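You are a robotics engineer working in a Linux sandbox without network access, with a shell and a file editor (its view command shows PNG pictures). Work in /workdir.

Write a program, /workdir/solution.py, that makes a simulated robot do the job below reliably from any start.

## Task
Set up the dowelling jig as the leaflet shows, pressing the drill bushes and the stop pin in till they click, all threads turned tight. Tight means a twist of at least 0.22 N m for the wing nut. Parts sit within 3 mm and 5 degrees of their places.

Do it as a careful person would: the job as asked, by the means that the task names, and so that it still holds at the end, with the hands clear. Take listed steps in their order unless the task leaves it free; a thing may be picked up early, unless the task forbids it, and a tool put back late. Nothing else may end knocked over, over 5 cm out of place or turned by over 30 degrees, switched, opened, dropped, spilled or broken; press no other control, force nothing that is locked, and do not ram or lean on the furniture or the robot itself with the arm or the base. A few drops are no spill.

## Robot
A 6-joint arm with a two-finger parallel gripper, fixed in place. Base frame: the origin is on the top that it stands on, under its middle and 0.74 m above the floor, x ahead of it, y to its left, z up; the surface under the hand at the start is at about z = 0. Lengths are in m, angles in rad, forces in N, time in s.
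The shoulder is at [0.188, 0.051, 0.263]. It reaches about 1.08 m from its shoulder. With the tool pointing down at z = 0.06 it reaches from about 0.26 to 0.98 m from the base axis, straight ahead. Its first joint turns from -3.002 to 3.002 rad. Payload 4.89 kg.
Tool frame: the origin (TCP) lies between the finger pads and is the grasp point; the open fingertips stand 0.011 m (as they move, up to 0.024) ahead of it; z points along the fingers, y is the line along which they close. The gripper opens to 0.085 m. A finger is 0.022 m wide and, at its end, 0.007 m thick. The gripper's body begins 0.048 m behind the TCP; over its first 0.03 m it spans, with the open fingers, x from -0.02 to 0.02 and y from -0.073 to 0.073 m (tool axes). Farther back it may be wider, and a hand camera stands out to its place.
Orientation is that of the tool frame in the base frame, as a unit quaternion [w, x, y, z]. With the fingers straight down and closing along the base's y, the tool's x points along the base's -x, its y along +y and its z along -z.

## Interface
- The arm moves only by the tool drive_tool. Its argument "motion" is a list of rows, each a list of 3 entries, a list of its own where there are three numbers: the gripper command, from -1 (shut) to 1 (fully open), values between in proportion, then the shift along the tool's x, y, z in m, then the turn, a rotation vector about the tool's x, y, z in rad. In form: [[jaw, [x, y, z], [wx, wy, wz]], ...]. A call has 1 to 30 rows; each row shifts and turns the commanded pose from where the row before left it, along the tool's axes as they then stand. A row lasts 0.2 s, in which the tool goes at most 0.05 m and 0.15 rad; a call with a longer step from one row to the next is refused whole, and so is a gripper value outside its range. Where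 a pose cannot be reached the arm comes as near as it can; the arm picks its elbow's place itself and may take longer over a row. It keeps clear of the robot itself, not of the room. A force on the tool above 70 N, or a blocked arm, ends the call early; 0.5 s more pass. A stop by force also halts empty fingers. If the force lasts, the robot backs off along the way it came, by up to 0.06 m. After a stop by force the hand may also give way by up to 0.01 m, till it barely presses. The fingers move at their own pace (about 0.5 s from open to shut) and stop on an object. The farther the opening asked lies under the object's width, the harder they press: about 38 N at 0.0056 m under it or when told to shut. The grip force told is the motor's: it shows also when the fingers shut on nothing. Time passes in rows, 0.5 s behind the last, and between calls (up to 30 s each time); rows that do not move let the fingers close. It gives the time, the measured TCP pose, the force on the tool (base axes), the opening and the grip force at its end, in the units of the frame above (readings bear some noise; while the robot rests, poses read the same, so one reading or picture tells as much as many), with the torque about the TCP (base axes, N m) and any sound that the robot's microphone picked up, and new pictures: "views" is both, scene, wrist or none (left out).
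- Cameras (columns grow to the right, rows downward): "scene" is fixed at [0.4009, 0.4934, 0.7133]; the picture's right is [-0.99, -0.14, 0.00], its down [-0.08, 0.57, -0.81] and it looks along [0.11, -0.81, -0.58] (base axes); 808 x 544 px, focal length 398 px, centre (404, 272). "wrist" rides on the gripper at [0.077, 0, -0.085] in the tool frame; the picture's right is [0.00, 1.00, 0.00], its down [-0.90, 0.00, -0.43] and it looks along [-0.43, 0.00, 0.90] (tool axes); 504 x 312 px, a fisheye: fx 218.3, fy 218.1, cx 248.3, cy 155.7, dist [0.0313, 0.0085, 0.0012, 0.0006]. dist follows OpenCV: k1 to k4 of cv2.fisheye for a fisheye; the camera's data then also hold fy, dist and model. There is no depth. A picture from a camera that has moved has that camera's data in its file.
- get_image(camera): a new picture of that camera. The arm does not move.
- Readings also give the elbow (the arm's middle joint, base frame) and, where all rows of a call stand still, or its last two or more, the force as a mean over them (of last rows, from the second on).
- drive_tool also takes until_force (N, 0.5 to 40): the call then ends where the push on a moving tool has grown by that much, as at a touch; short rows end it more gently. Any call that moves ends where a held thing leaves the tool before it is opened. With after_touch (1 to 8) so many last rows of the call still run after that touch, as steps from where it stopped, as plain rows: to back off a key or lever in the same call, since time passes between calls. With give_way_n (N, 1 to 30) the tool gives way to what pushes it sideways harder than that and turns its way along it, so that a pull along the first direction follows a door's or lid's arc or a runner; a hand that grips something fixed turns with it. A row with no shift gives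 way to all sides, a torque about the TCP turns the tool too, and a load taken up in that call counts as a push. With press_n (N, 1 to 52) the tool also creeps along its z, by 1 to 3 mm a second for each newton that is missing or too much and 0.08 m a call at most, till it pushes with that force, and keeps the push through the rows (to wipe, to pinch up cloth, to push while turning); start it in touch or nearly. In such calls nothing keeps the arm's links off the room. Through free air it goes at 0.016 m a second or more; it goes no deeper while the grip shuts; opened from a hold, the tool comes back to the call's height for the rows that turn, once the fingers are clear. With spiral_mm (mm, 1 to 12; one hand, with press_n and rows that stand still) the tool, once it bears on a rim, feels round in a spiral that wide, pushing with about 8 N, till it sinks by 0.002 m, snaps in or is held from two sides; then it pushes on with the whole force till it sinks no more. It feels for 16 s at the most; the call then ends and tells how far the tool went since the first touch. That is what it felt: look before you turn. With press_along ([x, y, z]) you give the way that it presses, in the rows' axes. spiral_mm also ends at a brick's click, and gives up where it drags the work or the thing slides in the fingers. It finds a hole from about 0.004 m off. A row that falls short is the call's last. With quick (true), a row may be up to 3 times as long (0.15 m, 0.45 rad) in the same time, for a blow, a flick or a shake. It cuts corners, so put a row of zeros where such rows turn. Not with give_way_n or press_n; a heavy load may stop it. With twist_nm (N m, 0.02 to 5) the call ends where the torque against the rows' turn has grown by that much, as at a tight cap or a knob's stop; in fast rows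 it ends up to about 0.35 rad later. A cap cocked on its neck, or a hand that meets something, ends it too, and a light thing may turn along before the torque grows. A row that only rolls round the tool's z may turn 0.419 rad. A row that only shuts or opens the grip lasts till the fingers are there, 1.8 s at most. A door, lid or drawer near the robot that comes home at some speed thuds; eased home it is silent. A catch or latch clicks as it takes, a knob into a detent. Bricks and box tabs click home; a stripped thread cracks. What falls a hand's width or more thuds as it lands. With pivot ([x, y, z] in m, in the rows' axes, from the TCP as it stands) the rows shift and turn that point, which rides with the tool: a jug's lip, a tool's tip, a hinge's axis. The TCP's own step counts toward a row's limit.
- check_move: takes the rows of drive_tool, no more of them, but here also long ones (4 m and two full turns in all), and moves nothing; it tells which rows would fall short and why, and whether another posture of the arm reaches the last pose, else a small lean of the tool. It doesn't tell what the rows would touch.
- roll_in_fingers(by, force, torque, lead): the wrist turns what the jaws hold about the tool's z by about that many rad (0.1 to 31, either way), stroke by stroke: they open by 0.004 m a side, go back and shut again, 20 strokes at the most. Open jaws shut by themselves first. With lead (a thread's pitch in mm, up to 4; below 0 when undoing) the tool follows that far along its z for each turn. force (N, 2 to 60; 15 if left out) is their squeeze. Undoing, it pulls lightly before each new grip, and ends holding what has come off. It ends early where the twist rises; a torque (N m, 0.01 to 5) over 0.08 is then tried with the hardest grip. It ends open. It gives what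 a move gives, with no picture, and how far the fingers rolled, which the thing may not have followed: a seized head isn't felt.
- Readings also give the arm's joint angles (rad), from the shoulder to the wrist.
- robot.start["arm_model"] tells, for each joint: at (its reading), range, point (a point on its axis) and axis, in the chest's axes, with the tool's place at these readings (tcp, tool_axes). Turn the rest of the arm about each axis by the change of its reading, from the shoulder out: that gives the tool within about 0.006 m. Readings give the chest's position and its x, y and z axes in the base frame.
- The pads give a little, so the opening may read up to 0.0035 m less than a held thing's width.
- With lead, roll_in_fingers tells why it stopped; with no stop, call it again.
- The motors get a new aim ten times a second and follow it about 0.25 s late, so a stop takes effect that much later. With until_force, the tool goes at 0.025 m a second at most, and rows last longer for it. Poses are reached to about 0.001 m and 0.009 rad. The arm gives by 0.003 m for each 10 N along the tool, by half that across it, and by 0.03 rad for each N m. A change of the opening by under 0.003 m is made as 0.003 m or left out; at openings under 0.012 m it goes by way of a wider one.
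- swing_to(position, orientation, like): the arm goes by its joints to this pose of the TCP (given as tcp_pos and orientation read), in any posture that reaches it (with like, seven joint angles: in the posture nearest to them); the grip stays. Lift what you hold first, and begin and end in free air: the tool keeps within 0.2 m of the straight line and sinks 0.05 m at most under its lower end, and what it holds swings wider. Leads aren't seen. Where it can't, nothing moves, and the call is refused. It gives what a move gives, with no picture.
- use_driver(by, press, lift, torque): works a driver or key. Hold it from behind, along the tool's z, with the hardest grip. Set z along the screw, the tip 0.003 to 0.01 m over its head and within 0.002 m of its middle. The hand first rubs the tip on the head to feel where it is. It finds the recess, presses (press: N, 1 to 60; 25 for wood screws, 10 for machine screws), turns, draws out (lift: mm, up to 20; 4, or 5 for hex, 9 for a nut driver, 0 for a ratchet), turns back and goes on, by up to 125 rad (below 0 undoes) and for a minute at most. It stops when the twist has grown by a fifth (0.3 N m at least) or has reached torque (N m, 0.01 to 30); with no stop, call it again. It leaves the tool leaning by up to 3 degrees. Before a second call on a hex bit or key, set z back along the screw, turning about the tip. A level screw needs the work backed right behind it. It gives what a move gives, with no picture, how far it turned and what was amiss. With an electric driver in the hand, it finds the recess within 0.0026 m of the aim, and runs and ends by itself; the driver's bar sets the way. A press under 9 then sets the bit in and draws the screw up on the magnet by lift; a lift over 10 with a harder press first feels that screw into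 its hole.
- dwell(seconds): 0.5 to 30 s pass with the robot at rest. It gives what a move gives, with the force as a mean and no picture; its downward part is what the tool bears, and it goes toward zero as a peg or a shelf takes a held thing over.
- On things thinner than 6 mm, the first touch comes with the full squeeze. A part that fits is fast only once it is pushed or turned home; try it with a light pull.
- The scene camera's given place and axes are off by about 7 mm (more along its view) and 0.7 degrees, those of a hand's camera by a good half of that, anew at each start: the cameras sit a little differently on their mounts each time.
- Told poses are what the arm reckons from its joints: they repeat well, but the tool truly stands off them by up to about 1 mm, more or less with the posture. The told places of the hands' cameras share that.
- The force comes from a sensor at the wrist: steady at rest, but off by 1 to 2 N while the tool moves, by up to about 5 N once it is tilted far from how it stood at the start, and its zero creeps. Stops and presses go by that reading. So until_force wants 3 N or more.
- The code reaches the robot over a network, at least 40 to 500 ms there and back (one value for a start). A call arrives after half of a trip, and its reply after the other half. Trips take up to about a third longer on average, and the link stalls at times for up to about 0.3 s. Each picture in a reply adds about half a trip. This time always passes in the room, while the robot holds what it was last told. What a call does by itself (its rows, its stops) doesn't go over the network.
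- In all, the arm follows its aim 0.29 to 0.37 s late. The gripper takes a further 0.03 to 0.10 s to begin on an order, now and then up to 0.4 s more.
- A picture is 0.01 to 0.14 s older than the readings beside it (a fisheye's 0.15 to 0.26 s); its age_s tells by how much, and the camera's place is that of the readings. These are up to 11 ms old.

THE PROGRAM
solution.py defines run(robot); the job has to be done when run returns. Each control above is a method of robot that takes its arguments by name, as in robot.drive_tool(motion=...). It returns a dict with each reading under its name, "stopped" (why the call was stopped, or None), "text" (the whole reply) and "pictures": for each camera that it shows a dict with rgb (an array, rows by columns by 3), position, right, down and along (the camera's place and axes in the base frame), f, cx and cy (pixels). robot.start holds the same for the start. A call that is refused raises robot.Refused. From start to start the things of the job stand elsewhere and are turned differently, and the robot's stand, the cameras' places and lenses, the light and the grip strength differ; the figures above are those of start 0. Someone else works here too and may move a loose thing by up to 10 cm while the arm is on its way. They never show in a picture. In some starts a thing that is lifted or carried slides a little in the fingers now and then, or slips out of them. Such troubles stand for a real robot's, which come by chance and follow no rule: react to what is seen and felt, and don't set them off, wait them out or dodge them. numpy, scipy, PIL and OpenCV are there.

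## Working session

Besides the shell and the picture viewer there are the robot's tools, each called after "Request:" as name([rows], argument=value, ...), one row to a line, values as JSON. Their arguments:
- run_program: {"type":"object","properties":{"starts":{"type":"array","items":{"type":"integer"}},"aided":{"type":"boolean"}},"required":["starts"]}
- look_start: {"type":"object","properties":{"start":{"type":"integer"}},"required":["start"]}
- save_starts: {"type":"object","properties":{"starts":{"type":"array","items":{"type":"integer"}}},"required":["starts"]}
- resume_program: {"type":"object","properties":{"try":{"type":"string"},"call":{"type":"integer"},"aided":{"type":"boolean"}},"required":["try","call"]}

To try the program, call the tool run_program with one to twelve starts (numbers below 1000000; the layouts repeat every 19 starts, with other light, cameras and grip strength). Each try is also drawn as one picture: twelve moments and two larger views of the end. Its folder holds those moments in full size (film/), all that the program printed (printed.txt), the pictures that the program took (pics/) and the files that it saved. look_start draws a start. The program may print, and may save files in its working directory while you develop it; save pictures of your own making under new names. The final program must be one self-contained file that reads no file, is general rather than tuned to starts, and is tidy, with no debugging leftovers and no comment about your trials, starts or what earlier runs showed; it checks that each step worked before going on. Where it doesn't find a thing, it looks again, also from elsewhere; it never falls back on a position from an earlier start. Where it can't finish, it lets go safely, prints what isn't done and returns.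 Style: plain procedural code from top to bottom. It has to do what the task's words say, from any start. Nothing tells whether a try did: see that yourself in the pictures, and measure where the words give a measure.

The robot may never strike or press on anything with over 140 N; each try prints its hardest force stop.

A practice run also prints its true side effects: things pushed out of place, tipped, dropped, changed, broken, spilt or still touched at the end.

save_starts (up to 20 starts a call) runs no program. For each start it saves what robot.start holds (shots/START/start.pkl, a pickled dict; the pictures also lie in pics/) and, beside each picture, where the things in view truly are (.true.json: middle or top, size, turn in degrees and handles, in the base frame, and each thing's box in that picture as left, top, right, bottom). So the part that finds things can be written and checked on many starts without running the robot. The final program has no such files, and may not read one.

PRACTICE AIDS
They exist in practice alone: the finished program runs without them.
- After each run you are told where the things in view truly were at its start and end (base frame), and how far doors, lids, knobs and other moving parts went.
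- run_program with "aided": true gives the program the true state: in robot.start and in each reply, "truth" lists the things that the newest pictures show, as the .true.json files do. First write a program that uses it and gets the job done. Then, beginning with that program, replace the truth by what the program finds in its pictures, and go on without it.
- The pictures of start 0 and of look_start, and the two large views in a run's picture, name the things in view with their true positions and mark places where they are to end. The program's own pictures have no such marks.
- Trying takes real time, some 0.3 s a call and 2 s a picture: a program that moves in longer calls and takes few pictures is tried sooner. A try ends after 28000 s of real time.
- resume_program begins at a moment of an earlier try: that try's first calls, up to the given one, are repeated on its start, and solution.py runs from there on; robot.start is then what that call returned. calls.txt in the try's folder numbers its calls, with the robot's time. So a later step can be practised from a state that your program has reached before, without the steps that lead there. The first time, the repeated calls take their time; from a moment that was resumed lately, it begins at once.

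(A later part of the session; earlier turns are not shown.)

```bash
cd /workdir && cat src/f_parts.py src/g_plan.py src/h_track.py
```

```text
# ---------------------------------------------------------------- finding the loose parts

def in_sight(view, centre, radius, solids):
    """Those solids that may stand before or behind a ball in this view."""
    eye = view.pose[:3, 3]
    ray = eye + np.arange(0, np.linalg.norm(centre - eye) + 0.1, 0.01)[:, None] * unit(centre - eye)
    return [solid for solid in solids + view.hand if gap_to(solid, ray).min() < radius + 0.01]


def probes(kind, pose, view, scene):
    """Pairs of points, in the part's frame, to both sides of each edge that the view shows, and their due contrast."""
    eye, edges = view.pose[:3, 3], kind.edges
    sight = unit(spot(inverse(pose), eye) - edges[:, :3])
    facing = np.einsum("nij,nj->ni", edges[:, 6:12].reshape(-1, 2, 3), sight) > 0
    sharp = (edges[:, 6:9] * edges[:, 9:12]).sum(1) < 0.5
    shown = (facing[:, 0] != facing[:, 1]) | (facing.all(1) & sharp)
    edges, sight, facing = edges[shown], sight[shown], facing[shown]
    across = np.cross(edges[:, 3:6], sight)
    length = np.minimum(np.linalg.norm(across, axis=1), 0.004)
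    across = unit(across) * np.sign((across * (edges[:, 6:9] + edges[:, 9:12])).sum(1))[:, None]
    reach = 1.3 * np.linalg.norm(eye - spot(pose, kind.middle)) / view.focal[0]
    pairs = edges[:, :3] + reach * np.array([-across, across])
    solids = [moved(solid, pose) for solid in kind.looks] + scene
    points = apply(pose, pairs.reshape(-1, 3))
    number, share, normal = (value.reshape((2, -1) + value.shape[1:]) for value in first_hit(eye, points, solids))
    tones = tone([solid.colour for solid in solids] + [BENCH])[number]
    tones[..., 0] -= 0.5 * (1 - np.maximum(normal[..., 2], 0))
    due = tones[0] - tones[1]
    covered = (share < 0.98) & (number != edges[:, 12])
    keep = (number[0] == edges[:, 12]) & ~covered[1] & (sample(view.lit, project(view, points))
                                                       .reshape(2, -1).min(0) > 0.99)
    weight = length * np.minimum(np.linalg.norm(due, axis=1) / 0.4, 1) * keep
    return pairs[:, weight > 0], due[weight > 0], weight[weight > 0]


def match(kind, poses, views, sets):
    """How well the pictures show the due contrasts at each pose, from -1 to 1; hidden edges count as unseen."""
    total, weights = np.zeros(len(poses)), 0.8 * kind.radius * len(views)
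    for view, (pairs, due, weight) in zip(views, sets):
        if len(weight):
            tones = sample(view.tone, project(view, apply(poses, pairs.reshape(-1, 3))))
            seen = tones[:, :len(weight)] - tones[:, len(weight):]
            size = np.linalg.norm(due, axis=1)
            total += ((seen * due).sum(-1) / np.sqrt((seen ** 2).sum(-1) + (0.6 * size) ** 2)) @ (weight / size)
            weights += weight.sum()
    return total / weights


def nudged(pose, centre, moves):
    """The pose after moves (shift and turn about the centre, six numbers each)."""
    return frame(centre + moves[..., :3], turn(moves[..., 3:])) @ shifted(pose, -centre)


def refine(kind, pose, views, solids, freedom):
    """Match and pose after a search along the rows of `freedom`, each a shift and turn of the size expected."""
    scenes = [in_sight(view, spot(pose, kind.middle), kind.radius, solids) for view in views]
    draws = np.random.default_rng(0).normal(size=(8, 40 * len(freedom), len(freedom)))
    for draw, scale in zip(draws, (1, 0.8, 0.6, 0.45, 0.3, 0.2, 0.14, 0.1)):
        sets = [probes(kind, pose, view, scene) for view, scene in zip(views, scenes)]
        moves = np.vstack([np.zeros(6), scale * draw @ freedom])
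        scores = match(kind, nudged(pose, spot(pose, kind.middle), moves), views, sets)
        pose = nudged(pose, spot(pose, kind.middle), moves[np.argsort(-scores)[:4]].mean(0))
    return match(kind, pose[None], views, sets)[0], pose


def on_flat(kind, size):
    """The freedom of a part that rests on a flat top."""
    return np.diag([size, size, 0, 0, 0, size / kind.radius])[[0, 1, 5]]


def in_air(kind, size):
    return np.diag([size] * 3 + [size / kind.radius] * 2 + [size / kind.radius])


def search(kind, place, views, solids, span):
    """Best match and pose of a part that rests, in any of its ways, near a place on a flat top."""
    scenes = [in_sight(view, place, kind.radius + span, solids) for view in views]
    step = 0.007 * min(np.linalg.norm(view.pose[:3, 3] - place) for view in views) + 0.0003
    shifts = grid(np.eye(4), span, span, step).reshape(-1, 3)
    shifts = frame(shifts[np.linalg.norm(shifts, axis=1) <= span + step])
    found = [(0, None)]
    in_hole = [frame(-Z * kind.shank)] if kind.shank and place[2] > 0.01 else []
    for rank, resting in enumerate(in_hole + kind.rests):
        round_about = abs(resting[2, 2]) > 0.99 and kind not in (NUT, BAR)
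        count = 1 if round_about else 96 if kind is BAR else 20
        best = []
        for yaw in np.arange(count) * 2 * np.pi / count:
            pose = frame(place, about(Z, yaw)) @ resting
            sets = [probes(kind, pose, view, scene) for view, scene in zip(views, scenes)]
            scores = match(kind, shifts @ pose, views, sets)
            best.append((scores.max(), shifts[scores.argmax()] @ pose))
        score, pose = refine(kind, max(best, key=first)[1], views, solids, on_flat(kind, step))
        body = apply(pose, kind.hull)
        if min(gap_to(solid, body[body[:, 2] > place[2] + 0.003]).min() for solid in solids) > -0.004:
            found.append((score - 0.018 * rank, pose))
    return max(found, key=first)


def ground(points, solids):
    """The points lowered onto the low solid or the bench beneath them."""
    heights = np.zeros(points.shape[:-1])
    for solid in solids:
        top = solid.corners[:, 2].max()
        if top < 0.07 and np.ptp(solid.corners[:, :2], axis=0).max() > 0.1:
            under = gap_to(solid, points * (1, 1, 0) + Z * (top - 0.003)) < 0
            heights[under] = np.maximum(heights[under], top)
    return points * (1, 1, 0) + heights[..., None] * Z


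def roundness(image, sigma):
    """How strongly an image bulges at each point in its flattest direction: edges and lines give nothing."""
    image = blur(np.float32(image), sigma)
    xx, yy, xy = (cv2.Sobel(image, -1, dx, dy, scale=sigma ** 2 / 4) for dx, dy in ((2, 0), (0, 2), (1, 1)))
    return -(xx + yy) / 2 - np.hypot((xx - yy) / 2, xy)


def hints(job, kind, views, solids):
    """Places, the likeliest first, where the views agree on one of the kind's signs."""
    step = 0.0025
    places = ground(grid(job.jig @ frame((0, -0.04, 0)), 0.66, 0.38, step), solids)
    found = []
    for colour, radius, height in kind.signs:
        due = unit(tone(colour) - tone(BENCH))
        total, weights = np.zeros(places.shape[:2]), np.full(places.shape[:2], 0.15)
        for view in views:
            eye, pixels = view.pose[:3, 3], project(view, places + Z * height)
            distance = np.linalg.norm(places - eye, axis=-1)
            weight = (sample(view.lit, pixels) > 0.99) * (distance < 0.55) * (0.3 / distance) ** 2
            weight[weight > 0] *= ~hidden(eye, places[weight > 0] + Z * height, solids)
            levels = np.uint8(np.clip(40 * (view.tone - tone(BENCH)) + 128, 0, 255))
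            seen = (np.float32(levels) - cv2.medianBlur(levels, 45)) / 40
            along = seen @ due
            shows = np.maximum(along - 0.5 * np.linalg.norm(seen - along[..., None] * due, axis=-1), 0)
            blobs = roundness(sample(shows, pixels) * (weight > 0), 0.7 * radius / step)
            total += weight * np.sqrt(np.maximum(blobs, 0))
            weights += weight
        strength = np.float32(total / weights)
        peaks = (strength == cv2.dilate(strength, np.ones((15, 15)))) & (strength > 0.03)
        found += list(enumerate(places[peaks][np.argsort(-strength[peaks])]))
    return [place for _, place in sorted(found, key=first)
            if min(gap_to(solid, place + Z * 0.008) for solid in solids) > 0.003]


def best_views(views, place, solids, count):
    """The nearest views that show the place."""
    place = place + Z * 0.02
    views = [view for view in views if sample(view.lit, project(view, place[None]))[0] > 0.99
             and not hidden(view.pose[:3, 3], place, solids)[0]]
    return sorted(views, key=lambda view: np.linalg.norm(view.pose[:3, 3] - place))[:count]


# ---------------------------------------------------------------- choosing grasps

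LIFT = 0.06
GRASP_LEVELS = [(0.006, 0.004), (0.004, 0.0025), (0.0025, 0.001)]


def obstacles(job, without=None):
    """The fixed things and all parts whose places are known, but for the one in the hand."""
    parts = [part for part in job.parts if part.pose is not None and part is not job.held and part is not without]
    return job.fixed + [moved(solid, part.pose) for part in parts for solid in part.kind.solids]


def floor_of(job, part):
    """Height of the flat top on which the part lies."""
    return ground(spot(part.pose, part.kind.middle), obstacles(job, part))[2]


def lowest_tip(tools, opening):
    """Height of the fingertips' lowest corner."""
    return (tools[..., 2, 3] + tools[..., 2, 2] * tip_reach(opening) - np.abs(tools[..., 2, 0]) * PAD_HALF
            - np.abs(tools[..., 2, 1]) * (opening / 2 + 0.007))


def pose_costs(job, tools, width, solids, level, floor=0.0):
    """Cost of working at each tool pose with the fingers a little wider than `width`; endless without room."""
    slack, margin = level
    tilt, above = np.arccos(np.clip(-tools[..., 2, 2], -1, 1)), lowest_tip(tools, width) - floor
    solids = [shrunk(solid, margin) if solid.corners[:, 2].max() < floor + 0.002 else solid for solid in solids]
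    tall = [solid for solid in solids if solid.corners[:, 2].max() > floor + LIFT - 0.002]

    def rooms(poses, opening, near):
        return np.concatenate([clearance(job, chunk, opening, near) for chunk in np.array_split(poses, 8)])

    able = (tilt < 1.1) & (above > 0.0002)
    able[able] = rooms(shifted(tools[able], Z * LIFT), FULL_OPENING, tall) > 0.002
    room = rooms(tools[able], width + 2 * slack, solids)
    ease = np.minimum(joint_room(job, joints_for(tools[able])), 0.4) + 100 * np.minimum(above[able], 0.003)
    costs = np.full(tilt.shape, np.inf)
    costs[able] = np.where(room < margin, np.inf, 1.3 * tilt[able] ** 2 - 60 * np.minimum(room, 0.006) - ease)
    return costs


def short_of_seat(kind, grips, width):
    """How far above its seat a part held so is let go, for the fingertips to stay clear of the jig."""
    return np.maximum(kind.shank + 0.0045 - lowest_tip(grips, width), kind.proud)


def seat_costs(kind, grips, width):
    short = short_of_seat(kind, grips, width)
    return np.where(short < (0.6 * kind.shank or 0.0075), 50 * short, np.inf)


def goal_costs(job, part, goals, grips, width, level):
    """Tool poses and their costs, goals by grips, for bringing the part to its seat or onto the bench."""
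    tools, costs = goals.poses[:, None] @ grips, goals.costs[:, None]
    if goals is part.seats:
        tools = shifted(tools, short_of_seat(part.kind, grips, width)[:, None] * Z)
        costs = costs + seat_costs(part.kind, grips, width)
    return tools, costs + pose_costs(job, tools, width, obstacles(job, part), level)


def bench_places(job, part):
    """Poses in which the part could be let go on free bench before the jig, where the arm moves easily."""
    kind, solids = part.kind, obstacles(job, part)
    spots = grid(job.jig @ frame((0, -0.17, 0)), 0.3, 0.06, 0.03).reshape(-1, 3)
    room = np.min([gap_to(solid, spots + Z * 0.008) for solid in solids], 0)
    merit = 6 * np.minimum(room, 0.09) - np.abs(np.linalg.norm(spots - SHOULDER * (1, 1, 0), axis=1) - 0.55)
    stands = (frame(spots[np.argsort(-merit)[[0, 5]]])[:, None] @ ANY_YAW[::2]).reshape(-1, 4, 4)
    ways = [(pose @ spin, cost) for pose, cost in kind.releases for spin in ANY_YAW[::24 if kind is BAR else 12]]
    poses = np.concatenate([stands @ pose for pose, _ in ways])
    costs = np.repeat([float(cost) for _, cost in ways], len(stands))
    free = np.min([gap_to(solid, apply(poses, kind.hull)).min(1) for solid in solids], 0) > 0.012
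    return SimpleNamespace(poses=poses[free], costs=costs[free])


def shortlist(hold, costs):
    """The numbers of the hold's cheapest grips at each lean."""
    order = np.argsort(costs)[:np.isfinite(costs).sum()]
    return np.array([index for lean in np.unique(hold.leans) for index in order[hold.leans[order] == lean][:6]], int)


def plan_grasp(job, part):
    """The best grasp that lets the part go straight to its seat, or else to a better place on the bench."""
    kind, bench, picks = part.kind, bench_places(job, part), {}
    solids = obstacles(job, part) + [shrunk(moved(solid, part.pose), 0.001) for solid in kind.solids]
    for level, goals in ((0, part.seats), (1, part.seats), (0, bench), (1, bench), (2, bench)):
        plans = []
        for number, hold in enumerate(kind.holds):
            if not (hold.square or goals is bench) or not len(goals.poses):
                continue
            tools = part.pose @ kind.alike[:, None] @ hold.tools
            if (number, level) not in picks:
                picks[number, level] = hold.costs + pose_costs(job, tools, hold.width, solids, GRASP_LEVELS[level],
                                                               floor_of(job, part))
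            costs = picks[number, level].copy()
            for failed in part.failed:
                apart = np.abs(tools - failed)
                costs[(apart[..., :3, :3].max((-1, -2)) < 0.3) & (apart[..., :3, 3].max(-1) < 0.015)] = np.inf
            best = costs.min(0)
            grips = shortlist(hold, best if goals is bench else best + seat_costs(kind, hold.tools, hold.width))
            if len(grips):
                totals = best[grips] + goal_costs(job, part, goals, hold.tools[grips], hold.width,
                                                  GRASP_LEVELS[level])[1].min(0)
                grip = grips[totals.argmin()]
                plans.append((totals.min(), SimpleNamespace(
                    spin=kind.alike[costs[:, grip].argmin()], grip=hold.tools[grip], hold=hold,
                    opening=hold.width + 2 * GRASP_LEVELS[level][0], direct=goals is part.seats)))
        if plans and np.isfinite(min(plans, key=first)[0]):
            return min(plans, key=first)[1]
    return None


# ---------------------------------------------------------------- keeping track of the parts

FAINT, DOUBTFUL, SURE = 0.24, 0.28, 0.36
AROUND = [(-0.07, -0.04, 0), (0.07, -0.04, 0), (0, 0.07, 0)]
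SURVEYS = [(0.34, [(-0.39, -0.2), (-0.39, 0.1), (-0.13, 0.11), (-0.13, -0.2), (0.13, -0.2), (0.13, 0.11),
                   (0.39, 0.1), (0.39, -0.2)]),
           (0.26, [(x, y) for x in (0.52, 0.26, 0, -0.26, -0.52) for y in (-0.27, -0.06, 0.12)])]


def middle_of(part):
    return spot(part.pose, part.kind.middle)


def survey(job, distance, places):
    """Pictures from above of places on the bench."""
    views = [look(job, place + Z * 0.015, distance) for place in ground(np.array(places), job.fixed)]
    return [view for view in views if view]


def bench_survey(job, number):
    distance, places = SURVEYS[number]
    return survey(job, distance, [spot(job.jig, (x, y, 0)) for x, y in places])


def candidates(job, part, views):
    """Poses, the likeliest first, where these views may show the part."""
    kind, solids, found = part.kind, obstacles(job, part), []
    for place in hints(job, kind, views, solids)[:3 if kind is BAR else 7 * len(kind.signs) + 2]:
        near = best_views(views, place, solids, 3)
        if near:
            found.append(search(kind, place, near, solids, 0.008 if kind is BAR else 0.018))
            if found[-1][0] > 0.5:
                break
    return [pose for score, pose in sorted(found, key=first, reverse=True) if score > FAINT]


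def close_look(job, part, place, views, along=None):
    """One more picture of a place: slanted so that the hand's shadow falls aside, or low along a level line."""
    toward = unit((job.tool[:3, 3] - place) * (1, 1, 0) + 0.001 * X)
    aside = 0.45 * toward if along is None else np.copysign(0.9, along @ toward) * along
    view = look(job, place, 0.25 if part.kind is BAR else 0.18, Z + aside, unlike=views)
    return views + [view] if view else views


def at_any_angle(kind, pose, views, solids):
    """Match and pose of a part that may lean on something. Its x axis is made level where its shape allows."""
    for size in (0.005, 0.002):
        score, pose = refine(kind, pose, views, solids, in_air(kind, size))
    if len(kind.alike) > 2:
        pose = pose @ frame(axes=about(Z, np.arctan2(-pose[2, 0], pose[2, 1])))
    return score - 0.04, pose


def inspect(job, part, pose):
    """Match, pose and pictures from close looks where the part is thought to be.

    A part that seems to lie aslant gets a further look from the side.
    """
    kind, solids, views, along = part.kind, obstacles(job, part), [], None
    middle = spot(pose, kind.middle)
    place = ground(middle, solids)
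    for count in (1, 2, 3):
        views = close_look(job, part, np.maximum(middle, place + Z * 0.012), views, along)
        score, found = search(kind, place, views, solids, 0.006 if kind is BAR else 0.012) if views else (0, None)
        if views and count > 1 and score < SURE:
            score, found = max((score, found), at_any_angle(kind, pose if found is None else found, views, solids),
                               key=first)
        if score < min(0.1 * count, FAINT):
            return 0, None, []
        if count > 1 and np.abs(found[2, :3]).max() < 0.999:
            along = found[:3, np.abs(found[2, :3]).argmin()]
        elif count > 1 and score > SURE:
            break
    return score, found, views


def likely_poses(job, part, last):
    """Where to look for a part: where it was, then near there, then all over the bench."""
    if last is not None:
        yield last
        part.pose = None
        near = apply(frame(spot(last, part.kind.middle), job.jig[:3, :3]), AROUND)
        yield from candidates(job, part, survey(job, 0.27, near))[:3]
    for number in range(len(SURVEYS)):
        yield from candidates(job, part, bench_survey(job, number))[:3]


def locate(job, part):
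    """Find the part and measure its pose; one left in its hole is felt for later. False if it shows nowhere."""
    if part.pose is not None and on_seat(part) and (part.kind.shank or measure_on_seat(job, part)):
        return True
    best = DOUBTFUL, None, []
    for pose in likely_poses(job, part, part.pose):
        best = max(best, inspect(job, part, pose), key=first)
        if best[0] > SURE:
            break
    _, part.pose, part.views = best
    return part.pose is not None


def check_neighbours(job, part):
    """Find again any loose part near this one that the last pictures no longer show in its place."""
    for other in job.parts:
        if other is not part and not other.fitted and other.pose is not None:
            solids = obstacles(job, other)
            views = best_views(part.views, middle_of(other), solids, 3)
            if views and np.linalg.norm(middle_of(other) - middle_of(part)) < 0.15 + other.kind.radius:
                if refine(other.kind, other.pose, views, solids, on_flat(other.kind, 0.001))[0] < FAINT:
                    locate(job, other)


def map_parts(job):
    """Give every part a first pose, so that the hand can keep clear of them all."""
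    views = list(job.views) + bench_survey(job, 0)
    order = [BAR] + BUSH_KINDS + [NUT, PIN, RISER]
    for part in sorted(job.parts, key=lambda part: [kind is part.kind for kind in order].index(True)):
        part.pose = next(iter(candidates(job, part, views)), None)
    for part in job.parts:
        if part.pose is None:
            locate(job, part)


def on_seat(part):
    """Whether the part's known pose is on its stud or in its hole."""
    off = inverse(part.seat) @ part.pose @ part.kind.alike
    near = (np.hypot(off[:, 0, 3], off[:, 1, 3]) < 0.004) & (off[:, 2, 3] < 0.012) & (off[:, 2, 2] > 0.98)
    return bool((near & (off[:, 0, 0] > 0.99)).any() if part.kind is BAR else near.any())


def measure_on_seat(job, part):
    """Whether the part shows on its stud; its pose then has the height and turn that it shows."""
    kind, solids, views = part.kind, obstacles(job, part), [snap(job)]
    freedom = np.diag([0.0004, 0.0004, 0.002, 0, 0, 0.15 if kind is NUT else 0.002])[[0, 1, 2, 5]]
    guesses = [part.seat @ frame(Z * height, about(Z, yaw)) for height in (0, 0.006, 0.012)
               for yaw in np.arange(8 if kind is NUT else 1) * np.pi / 8]
    for count in (1, 2, 3):
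        score, pose = max((refine(kind, guess, views, solids, freedom) for guess in guesses), key=first)
        if score > (SURE if count == 1 else FAINT):
            part.pose, part.views = pose, views
            return True
        if count < 3:
            views = close_look(job, part, spot(part.seat, Z * (kind.height + 0.008)), views)
    return False
```

```bash
cd /workdir && cat src/i_job.py; cat tmp/dev.py; cat mkres.py
```

```text
# ---------------------------------------------------------------- handling one part

def rise(job, height=LIFT):
    """Go straight up, as far as the arm can."""
    job.aim = job.tool if np.linalg.norm(job.aim[:3, 3] - job.tool[:3, 3]) > 0.002 else job.aim
    return slide(job, shifted(job.aim, Z * height), 0.02)


def lower(job, tool, force):
    """Go gently down to a pose or to a touch. Gives how far above the pose the hand stands."""
    slide(job, tool, 0.002 if job.aim[2, 3] - tool[2, 3] < 0.058 else 0.003, until_force=force)
    return job.tool[2, 3] - tool[2, 3]


def let_go(job, slack=0.004):
    """Open the fingers a little, go straight up, then open them wide."""
    if job.held:
        job.held.pose, job.held = job.tool @ job.held.in_hand, None
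    if job.opening == 0:
        set_fingers(job, job.reply["width"] + 2 * slack)
    rise(job)
    set_fingers(job, FULL_OPENING)


def go_over(job, point, yaws, opening, sweep=0.0):
    """Hover with the fingers straight down over a point for their tips, at the best of the yaws.

    The wrist must be free to turn on by `sweep`. Gives the tool's pose with the tips at the point.
    """
    tools = frame(point + Z * tip_reach(opening), about(Z, yaws) @ DOWN)
    turns = tools[:, None] @ frame(axes=about(Z, np.linspace(0, sweep, 9)))
    solids = [solid for solid in obstacles(job) if gap_to(solid, point) > 0.012]
    rooms = clearance(job, turns.reshape(-1, 4, 4), opening, solids).reshape(len(tools), -1).min(1)
    rolls = joints_for(tools)[:, 5]
    costs = np.where((rooms > 0.001) & (rolls + sweep < job.limits[5, 1] - 0.07),
                     np.abs(rolls + sweep / 2) - 200 * np.minimum(rooms, 0.015), np.inf)
    for index in np.argsort(costs)[:min(np.isfinite(costs).sum(), 4)]:
        if travel(job, shifted(tools[index], Z * 0.04)):
            return tools[index]
    return None


def pick(job, part, plan):
    """Take the part up. False if it has moved, is out of reach or did not come along."""
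    kind, grip, part.pose = part.kind, plan.grip, part.pose @ plan.spin
    part.failed.append(part.pose @ grip)
    if not travel(job, shifted(part.pose @ grip, Z * LIFT)):
        return False
    solids, view = obstacles(job, part), snap(job)
    if best_views([view], middle_of(part) - Z * 0.02, solids, 1):
        score, pose = refine(kind, part.pose, [view], solids, on_flat(kind, 0.001))
        if score < 0.15 or np.linalg.norm(spot(pose, kind.middle) - middle_of(part)) > 0.005:
            return False
    part.pose = refine(kind, part.pose, part.views + [view], solids, on_flat(kind, 0.0007))[1]
    tool = part.pose @ grip
    set_fingers(job, plan.opening)
    if not (within_reach(job, line(job.aim, tool)) and slide(job, shifted(tool, Z * 0.032))):
        let_go(job)
        return False
    above = lowest_tip(tool, plan.hold.width) - floor_of(job, part)
    advance = lowest_tip(tool, plan.opening) - lowest_tip(tool, plan.hold.width)
    deeper = above + advance + 0.003 if above < 0.002 else 0
    lower(job, shifted(tool, -Z * deeper), 5)
    short = job.tool[2, 3] - tool[2, 3]
    if job.reply["stopped"]:
        rise(job, advance + 0.0005)
    width = set_fingers(job, 0) if short < 0.002 else 0
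    if not plan.hold.width - (0.0045 if plan.hold.square else 0.014) < width < plan.hold.width + 0.003:
        let_go(job)
        return False
    part.in_hand, job.held = inverse(grip), part
    part.in_hand[[0, 2], 3] = (inverse(job.tool) @ part.pose)[[0, 2], 3]
    part.failed.pop()
    rise(job)
    return job.held is part


def carry(job, part, plan, goals, height):
    """Hold the part that high over the best of the goals that the arm gets to, and give that goal."""
    for level in GRASP_LEVELS:
        tools, costs = goal_costs(job, part, goals, plan.grip[None], plan.hold.width, level)
        costs = costs[:, 0] + 0.05 * np.abs(joints_for(tools[:, 0]) - joints_for(job.aim)).sum(1)
        for index in np.argsort(costs)[:min(np.isfinite(costs).sum(), 6)]:
            over = shifted(goals.poses[index] @ inverse(part.in_hand), Z * height)
            if travel(job, over) and within_reach(job, line(over, tools[index, 0])):
                return goals.poses[index]
            if not job.held:
                return None
    return None


def set_down(job, part, plan):
    """Lay the held part on free bench."""
    goal = carry(job, part, plan, bench_places(job, part), LIFT)
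    if goal is not None:
        tool = goal @ inverse(part.in_hand)
        slide(job, shifted(tool, Z * 0.02))
        lower(job, shifted(tool, -Z * 0.002), 4)
    elif job.held:
        lower(job, shifted(job.aim, -Z * job.aim[2, 3]), 4)
    let_go(job)


def insert(job, part, plan):
    """Put the held part on its stud or into its hole. True if it went in far enough to be let go."""
    kind, grip = part.kind, inverse(part.in_hand)
    mouth = kind.shank or STUD_TOP - part.seat[2, 3]
    short = short_of_seat(kind, grip, job.reply["width"])
    captive = max(short + 0.003, 0.009)
    goal = carry(job, part, plan, part.seats, mouth + 0.016)
    if goal is None:
        return False
    for twist, spiral in ((0, 4), (0.007, 6), (-0.007, 6))[:3 if kind is BAR else 2]:
        tool = goal @ frame(axes=about(Z, twist)) @ grip
        if slide(job, shifted(tool, Z * (mouth + 0.008)), 0.01):
            lower(job, shifted(tool, Z * (short - 0.002)), 5)
            for feel in ({}, {"spiral_mm": spiral}):
                if job.held and job.tool[2, 3] - tool[2, 3] > captive:
                    rest(job, 3, press_n=8, press_along=(-job.tool[2, :3]).tolist(), **feel)
        if not job.held or job.tool[2, 3] - tool[2, 3] <= captive:
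            return job.held is part
        rise(job, tool[2, 3] + mouth + 0.016 - job.tool[2, 3])
    return False


def drag_free(job, part):
    """Draw a part that no grasp fits toward free space, with the shut fingertips resting on it."""
    middle, hull = middle_of(part), apply(part.pose, part.kind.hull)
    shifts = 0.035 * ANY_YAW[:, :3, 0]
    ways = hull[hull[:, 2] > middle[2] - 0.005] + shifts[:, None, None] * np.array([0.3, 0.6, 1])[:, None, None]
    room = np.min([gap_to(solid, ways).min(-1) for solid in obstacles(job, part)], 0)
    merit = np.minimum(room, 0.04).sum(1) - 0.3 * np.linalg.norm(middle + shifts - job.jig[:3, 3], axis=1)
    tool = go_over(job, np.r_[middle[:2], hull[:, 2].max()], yaw_of(ANY_YAW), 0)
    if tool is not None:
        set_fingers(job, 0)
        lower(job, shifted(tool, -Z * 0.014), 4)
        slide(job, shifted(job.aim, shifts[merit.argmax()]), 0.003, press_n=4)
        part.pose = shifted(part.pose, shifts[merit.argmax()])
        rise(job)
        set_fingers(job, FULL_OPENING)


def place(job, part):
    """Bring a loose part to its stud or hole, by way of the bench if it cannot be held rightly at once."""
    for _ in range(10):
        if not locate(job, part):
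            return False
        if on_seat(part):
            return True
        check_neighbours(job, part)
        plan = plan_grasp(job, part)
        if plan is None:
            drag_free(job, part)
            part.failed = []
        elif pick(job, part, plan):
            if plan.direct and insert(job, part, plan):
                let_go(job)
                if part.kind.shank or measure_on_seat(job, part):
                    return True
            elif job.held:
                set_down(job, part, plan)
        if job.opening != FULL_OPENING:
            let_go(job)
    return False


# ---------------------------------------------------------------- making a part fast

def over_seat(part, height):
    return part.seat[:3, 3] + Z * height


def press_on(job, part):
    """Feel with the shut fingers that a bush or the pin stands in its hole, and press on it, up to a click."""
    tool = go_over(job, over_seat(part, part.kind.height), yaw_of(ANY_YAW), 0)
    if tool is None:
        return False
    set_fingers(job, 0)
    proud = lower(job, shifted(tool, -Z * 0.003), 4) - 0.003
    stands = bool(job.reply["stopped"]) and proud < 0.0105
    for force in (15, 28, 40, 52, 52):
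        if stands and not job.clicked:
            rest(job, 4, press_n=force)
    rise(job)
    set_fingers(job, FULL_OPENING)
    return stands


def straighten(job, part):
    """Pinch the head of a bush or the pin crosswise, so that it stands true in its hole."""
    opening = part.kind.holds[0].width + 0.016
    for slant in (np.pi / 4, -np.pi / 4):
        yaws = yaw_of(job.jig) + slant + np.array([0, np.pi])
        tool = go_over(job, over_seat(part, part.kind.height - 0.006), yaws, opening)
        if tool is not None:
            set_fingers(job, opening)
            if lower(job, tool, 5) < 0.003:
                set_fingers(job, 0)
            let_go(job)


def press_home(job, part):
    """Press a bush or the pin in until it clicks; one that jams is set straight first."""
    for _ in range(3):
        if not press_on(job, part):
            part.pose = shifted(part.seat, Z * part.kind.shank)
            return False
        if job.clicked:
            part.pose = part.seat
            return True
        straighten(job, part)
    return False


def screwed(tool, angle, steps, lead=0.0):
    """Poses that turn the tool clockwise about its axis, following a thread with that lead."""
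    angles = np.linspace(0, angle, steps + 1)[1:]
    return tool @ frame(angles[:, None] * Z * lead / (2 * np.pi), about(Z, angles))


def run_down(job, part):
    """Turn the wing nut by its wing tips, half a turn at a time, until it bears on the bar."""
    opening = 0.052
    tool = go_over(job, over_seat(part, 0.009), yaw_of(part.pose) + np.array([0.5, 1.5]) * np.pi, opening, 2.7)
    if tool is None:
        return False
    set_fingers(job, opening)
    if lower(job, tool, 6) > 0.003:
        return False
    stroke = min(np.pi, job.limits[5, 1] - 0.05 - joints_for(tool)[5])
    for _ in range(20):
        if abs(set_fingers(job, 0) - 0.042) > 0.004:
            return False
        whole = drive(job, screwed(job.aim, stroke, 14, THREAD_LEAD), twist_nm=0.12)
        part.pose = frame(part.seat[:3, 3], about(Z, yaw_of(job.tool) + np.pi / 2))
        set_fingers(job, opening)
        if not whole:
            return True
        tool = frame(tool[:3, 3], job.aim[:3, :3])
        drive(job, screwed(tool, -np.pi, 8))
        stroke = np.pi
    return False


def bears_on_bar(job, part):
    """Feel for the tops of the wings, from the grip on their tips, to tell whether the nut is right down."""
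    opening = 0.032
    tool = frame(over_seat(part, NUT.height + tip_reach(opening)), job.aim[:3, :3])
    slide(job, shifted(tool, Z * 0.012), 0.01)
    set_fingers(job, opening)
    return abs(lower(job, shifted(tool, -Z * 0.004), 4) - 0.004) < 0.002


def tighten(job, part):
    """Turn the nut tight with the half-open fingers as a fork on its wings."""
    opening, lag = 0.024, 0.73
    tool = go_over(job, over_seat(part, 0.004), yaw_of(part.pose) + np.array([0, np.pi]), opening, 2.2)
    if tool is None:
        return False
    set_fingers(job, opening)
    if lower(job, tool, 6) > 0.003:
        return False
    rest(job, 3)
    idle, twists = job.reply["ft_torque"][2], [0]
    drive(job, screwed(job.aim, lag - 0.15, 5), twist_nm=0.2)
    for _ in range(5):
        drive(job, screwed(job.aim, 0.6, 30), twist_nm=0.33)
        if "torque" in (job.reply["stopped"] or ""):
            break
    while len(twists) < 70 and np.sum(np.array(twists) > TIGHT) < 2:
        drive(job, list(screwed(job.aim, 0.025 if max(twists) > 0.15 else 0.04, 1)) * 3)
        twists.append(job.reply["ft_torque"][2] - idle)
    part.pose = frame(part.seat[:3, 3], about(Z, yaw_of(job.tool) + lag))
    drive(job, screwed(job.tool, -0.15, 1))
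    return np.sum(np.array(twists) > TIGHT) >= 2


def screw_on(job, part):
    """Run a wing nut down its stud and turn it tight."""
    for _ in range(3):
        done = run_down(job, part) and bears_on_bar(job, part)
        let_go(job)
        if done:
            done = tighten(job, part)
            let_go(job)
        if done or not measure_on_seat(job, part):
            return done
    return False


# ---------------------------------------------------------------- the job

def new_job(robot):
    job = SimpleNamespace(robot=robot, parts=[], held=None, jig=None, fixed=[], views=[], clicked=False,
                          opening=FULL_OPENING, camera_error=np.eye(4))
    note(job, robot.start)
    job.aim = job.tool
    job.limits = np.delete(np.array(robot.start["arm_model"]["range"]), 2, 0)
    job.camera_told = inverse(job.tool) @ view_of(robot.start["pictures"]["wrist"]).told
    return job


def parts_in_order(jig):
    """The leaflet's steps: each part with its seat."""
    steps = [(RISER, (x, STUD_Y, PLATE_TOP)) for x in (-STUD_X, STUD_X)] + [(BAR, (0, STUD_Y, RISER_TOP))]
    steps += [(NUT, (x, STUD_Y, BAR_TOP)) for x in (-STUD_X, STUD_X)]
    steps += [(kind, (x, STUD_Y, BAR_TOP - kind.shank)) for kind, (_, _, x, _) in zip(BUSH_KINDS, BUSHES)]
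    steps += [(PIN, PIN_HOLE + (PLATE_TOP - PIN.shank,))]
    parts = []
    for kind, at in steps:
        poses = jig @ frame(at) @ ANY_YAW[::24 if kind is BAR else 1]
        parts.append(SimpleNamespace(kind=kind, seat=poses[0], pose=None, fitted=False, failed=[], views=[],
                                     seats=SimpleNamespace(poses=poses, costs=np.zeros(len(poses)))))
    return parts


def fit(job, part):
    """Put the part in its place and make it fast."""
    job.clicked = False
    fasten = screw_on if part.kind is NUT else press_home if part.kind.shank else None
    for _ in range(3):
        if not place(job, part):
            return False
        if fasten is None or fasten(job, part):
            return True
    return False


def assemble(job):
    for part in job.parts:
        part.fitted = part.fitted or fit(job, part)
        if not part.fitted:
            break


def withdraw(job):
    """Put down whatever is still held, and take the open hand well clear of the work."""
    if job.held:
        lower(job, shifted(job.aim, -Z * job.aim[2, 3]), 4)
        let_go(job)
    travel(job, raised(job.aim, 0.2))
    set_fingers(job, FULL_OPENING)


def run(robot):
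    job = new_job(robot)
    if not find_jig(job):
        print("Nothing is done: the jig was not found.")
        return
    job.parts = parts_in_order(job.jig)
    try:
        map_parts(job)
        assemble(job)
    finally:
        withdraw(job)
        missing = [part.kind.name for part in job.parts if not part.fitted]
        print("Not done: " + ", ".join(missing) + "." if missing else "The jig is set up.")


# ======== development harness (not part of the final file)
import time as _time, functools as _ft, pickle as _pk
np.set_printoptions(precision=2, suppress=True, linewidth=200)
_S = SimpleNamespace(depth=0, truth=[], job=None, calls=0, t0=_time.time())
def _log(*a):
    with open('log.txt', 'a') as f: print('%4d %5.0fs' % (_S.calls, _S.job.reply['time'] if _S.job else 0), ' ' * _S.depth, *a, file=f)
def _true(part):
    key = part.kind.name.split()[0] if 'bush' in part.kind.name else part.kind.name.split()[-1]
    pose = _S.job.tool @ part.in_hand if _S.job.held is part else part.pose
    if pose is None: return 'no pose'
    c = spot(pose, part.kind.middle); cj = spot(inverse(_S.job.jig), c) * 1000
    tilt = np.degrees(np.arccos(np.clip(pose[2, 2], -1, 1)))
    txt = 'J%s tilt %.0f' % (cj.round(1), tilt)
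    ts = [t for t in _S.truth if key in t['name']]
    if ts:
        t = min(ts, key=lambda t: np.linalg.norm(np.array(t['centre']) - c))
        txt += ' | err %s true tilt %s' % (((c - t['centre']) * 1000).round(1), t['tilt'])
        if part.kind in (NUT, BAR): txt += ' dyaw %.1f' % ((np.degrees(yaw_of(pose)) - t['yaw'] + 90) % 180 - 90)
    return txt
def _wrap(name, pre=False):
    f = globals()[name]
    @_ft.wraps(f)
    def g(job, *a, **k):
        part = a[0] if a and hasattr(a[0], 'kind') else None
        if pre: _log('>', name, part.kind.name if part else '')
        _S.depth += 1; _S.last = None
        r = f(job, *a, **k)
        _S.depth -= 1
        txt = r if isinstance(r, (bool, np.bool_)) or r is None else ''
        if name == 'inspect':
            keep = part.pose; part.pose = r[1]; _log(name, part.kind.name, '%.2f n%d' % (r[0], len(r[2])), _true(part)); part.pose = keep; return r
        if name == 'locate' and r: return r
        if name == 'plan_grasp' and r:
            T = part.pose @ r.spin @ r.grip
            txt = 'direct %s hold %d tilt %.0f/%.0f open %.0f' % (r.direct, [h is r.hold for h in part.kind.holds].index(True), np.degrees(np.arccos(-T[2, 2].clip(-1, 1))), np.degrees(np.arccos(-r.grip[2, 2].clip(-1, 1))), 1000 * (r.opening - r.hold.width))
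        if name == 'carry': txt = r[0] is not None
        if name == 'candidates': txt = len(r)
        _log(name, part.kind.name if part else '', txt, _true(part) if part and name not in ('plan_grasp', 'candidates', 'carry') else '', 'sc %s' % (_S.scores if name == 'measure_in_hand' else round(_S.last, 2)) if _S.last is not None and name in ('inspect', 'measure_in_hand', 'measure_on_seat', 'pick') else '')
        return r
    globals()[name] = g
for _n in ('inspect', 'plan_grasp', 'pick', 'insert', 'set_down', 'measure_on_seat', 'press_home', 'press_on', 'straighten', 'drag_free', 'locate', 'run_down', 'bears_on_bar', 'tighten', 'find_jig', 'map_parts', 'candidates'): _wrap(_n)
_wrap('fit', True)
def _keep(name):
    f = globals()[name]
    def g(*a, **k):
        r = f(*a, **k); _S.last = r[0]; _S.scores = getattr(_S, 'scores', [])[-2:] + [round(float(r[0]), 2)]; return r
    globals()[name] = g
_keep('refine'); _keep('search')
_carry = carry
def carry(job, part, plan, goals, height):
    r = _carry(job, part, plan, goals, height)
    if job.held and _S.truth:
        job.robot.r.get_image and job.robot.get_image(camera='wrist'); _log('carried', r is not None, _true(part))
    else: _log('carried', r is not None, 'held', job.held is not None)
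    return r
_find_jig = find_jig
def find_jig(job):
    r = _find_jig(job)
    if r:
        J = inverse(job.jig); b, l = job.fixed[6].corners, job.fixed[7].corners
        txt = 'block %s' % (spot(J, b.mean(0))[:2] * 1000)
        for t in _S.truth:
            if 'leaflet' in t['name']: txt += ' leaflet err %s yaw %.1f' % (((l[[0, 2, 3, 5]].mean(0) - t['centre']) * 1000)[:2], (np.degrees(np.arctan2(*(l[3] - l[0])[1::-1])) - t['yaw'] + 45) % 90 - 45)
        _log(txt)
    return r
_travel = travel
def travel(job, goal):
    r = _travel(job, goal)
    _S.fails = 0 if r else getattr(_S, 'fails', 0) + 1
    if not r and _S.fails < 4: _log('travel failed', goal[:3, 3] * 1000, joints_for(goal))
    return r
_new_job, _run = new_job, run
class _W:
    def __init__(s, robot): s.r = robot; s.Refused = robot.Refused; s.start = robot.start
    def __getattr__(s, n):
        def f(**k):
            _S.calls += 1
            try: r = getattr(s.r, n)(**k)
            except s.Refused as e: _log('REFUSED', n, str(e)[:100]); raise
            if r.get('truth'): _S.truth = r['truth']
            if n == 'check_move':
                if 'short' in r['text']: _log('CHK', r['text'][:110])
            elif n != 'get_image':
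                extra = [l[:100] for l in r['text'].splitlines() if l.startswith(('heard', 'the tool went', 'out of'))]
                if r['stopped'] or extra or 'press_n' in k or (n == 'drive_tool' and len(k['motion']) == 3 and abs(k['motion'][0][2][2]) > .02):
                    _log('.', {a: b for a, b in k.items() if a not in ('motion', 'press_along')}, 'z %.1f' % (1000 * r['tcp_pos'][2]), 'F', r['contact_force'], 'Tz', r['ft_torque'][2], 'w %.1f' % (1000 * r['width']), 'q %.2f' % r['joint angles'][-1], (r['stopped'] or '').split(';')[0][:90], *extra)
            return r
        return f
def new_job(robot):
    _S.job = _new_job(robot); return _S.job
_STATES = {}
_locate = locate
def locate(job, part):
    if job.held is None: _STATES[_S.calls] = [dict(pose=p.pose, fitted=p.fitted, failed=list(p.failed)) for p in job.parts]
    return _locate(job, part)
RESUME = {}
def _resumed(robot):
    d = RESUME[min(RESUME, key=lambda t: abs(t - robot.start['time']))]; _S.calls = d['call']
    job = _S.job = SimpleNamespace(robot=robot, parts=[], held=None, jig=d['jig'], fixed=d['fixed'], views=[], clicked=False, opening=FULL_OPENING, camera_error=d['err'], limits=d['limits'], camera_told=d['told'])
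    note(job, robot.start); job.aim = job.tool; settle(job, job.tool)
    job.parts = parts_in_order(job.jig)
    if d.get('state'):
        for p, st in zip(job.parts, d['state']): p.__dict__.update(st)
    else:
        truth = list(robot.get_image(camera='scene')['truth'])
        for p in job.parts:
            key = p.kind.name.split()[0] if 'bush' in p.kind.name else p.kind.name.split()[-1]
            ts = [t for t in truth if key in t['name']]
            if not ts: continue
            t = min(ts, key=lambda t: np.linalg.norm(np.array(t['centre']) - spot(p.seat, p.kind.middle))); truth.remove(t)
            p.fitted = np.linalg.norm(np.array(t['centre']) - spot(p.seat, p.kind.middle)) < .004
            a = np.radians(t['yaw']); R = about(Z, a) if t['tilt'] < 45 else about(Z, a - (0 if p.kind is NUT else np.pi / 2)) @ LYING
            p.pose = frame(np.array(t['centre']) - R @ p.kind.middle, R)
    _MAIN(job)
def _MAIN(job):
    assemble(job); withdraw(job); print([p.kind.name for p in job.parts if not p.fitted])
def run(robot):
    try: (_resumed if robot.start['time'] > 0 else _run)(_W(robot))
    finally:
        job = _S.job
        _pk.dump(dict(jig=job.jig, err=job.camera_error, told=job.camera_told, limits=job.limits, fixed=job.fixed, states=_STATES), open('job.pkl', 'wb'))
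        print('real %.0f s' % (_time.time() - _S.t0))
import sys,pickle,base64,subprocess
R={}; extra=''
for a in sys.argv[1:]:
    if a.endswith('.py'): extra=open(a).read(); continue
    run,call=a.split('@'); call=int(call)
    d=pickle.load(open(f'/workdir/runs/{run}/job.pkl','rb')); st=d.pop('states',{})
    ks=[k for k in st if k<=call]; d['state']=st[max(ks)] if ks else None; d['call']=call
    t=[float(l.split()[1]) for l in open(f'/workdir/runs/{run}/calls.txt') if l.split()[0]==str(call)][0]
    R[t]=d; print(run,t,'states at',sorted(st))
open('/workdir/tmp/res.py','w').write("import base64 as _b\nRESUME = _pk.loads(_b.b64decode(%r))\n"%base64.b64encode(pickle.dumps(R))+extra)
subprocess.run(['./build.sh','dev','tmp/res.py'])
```

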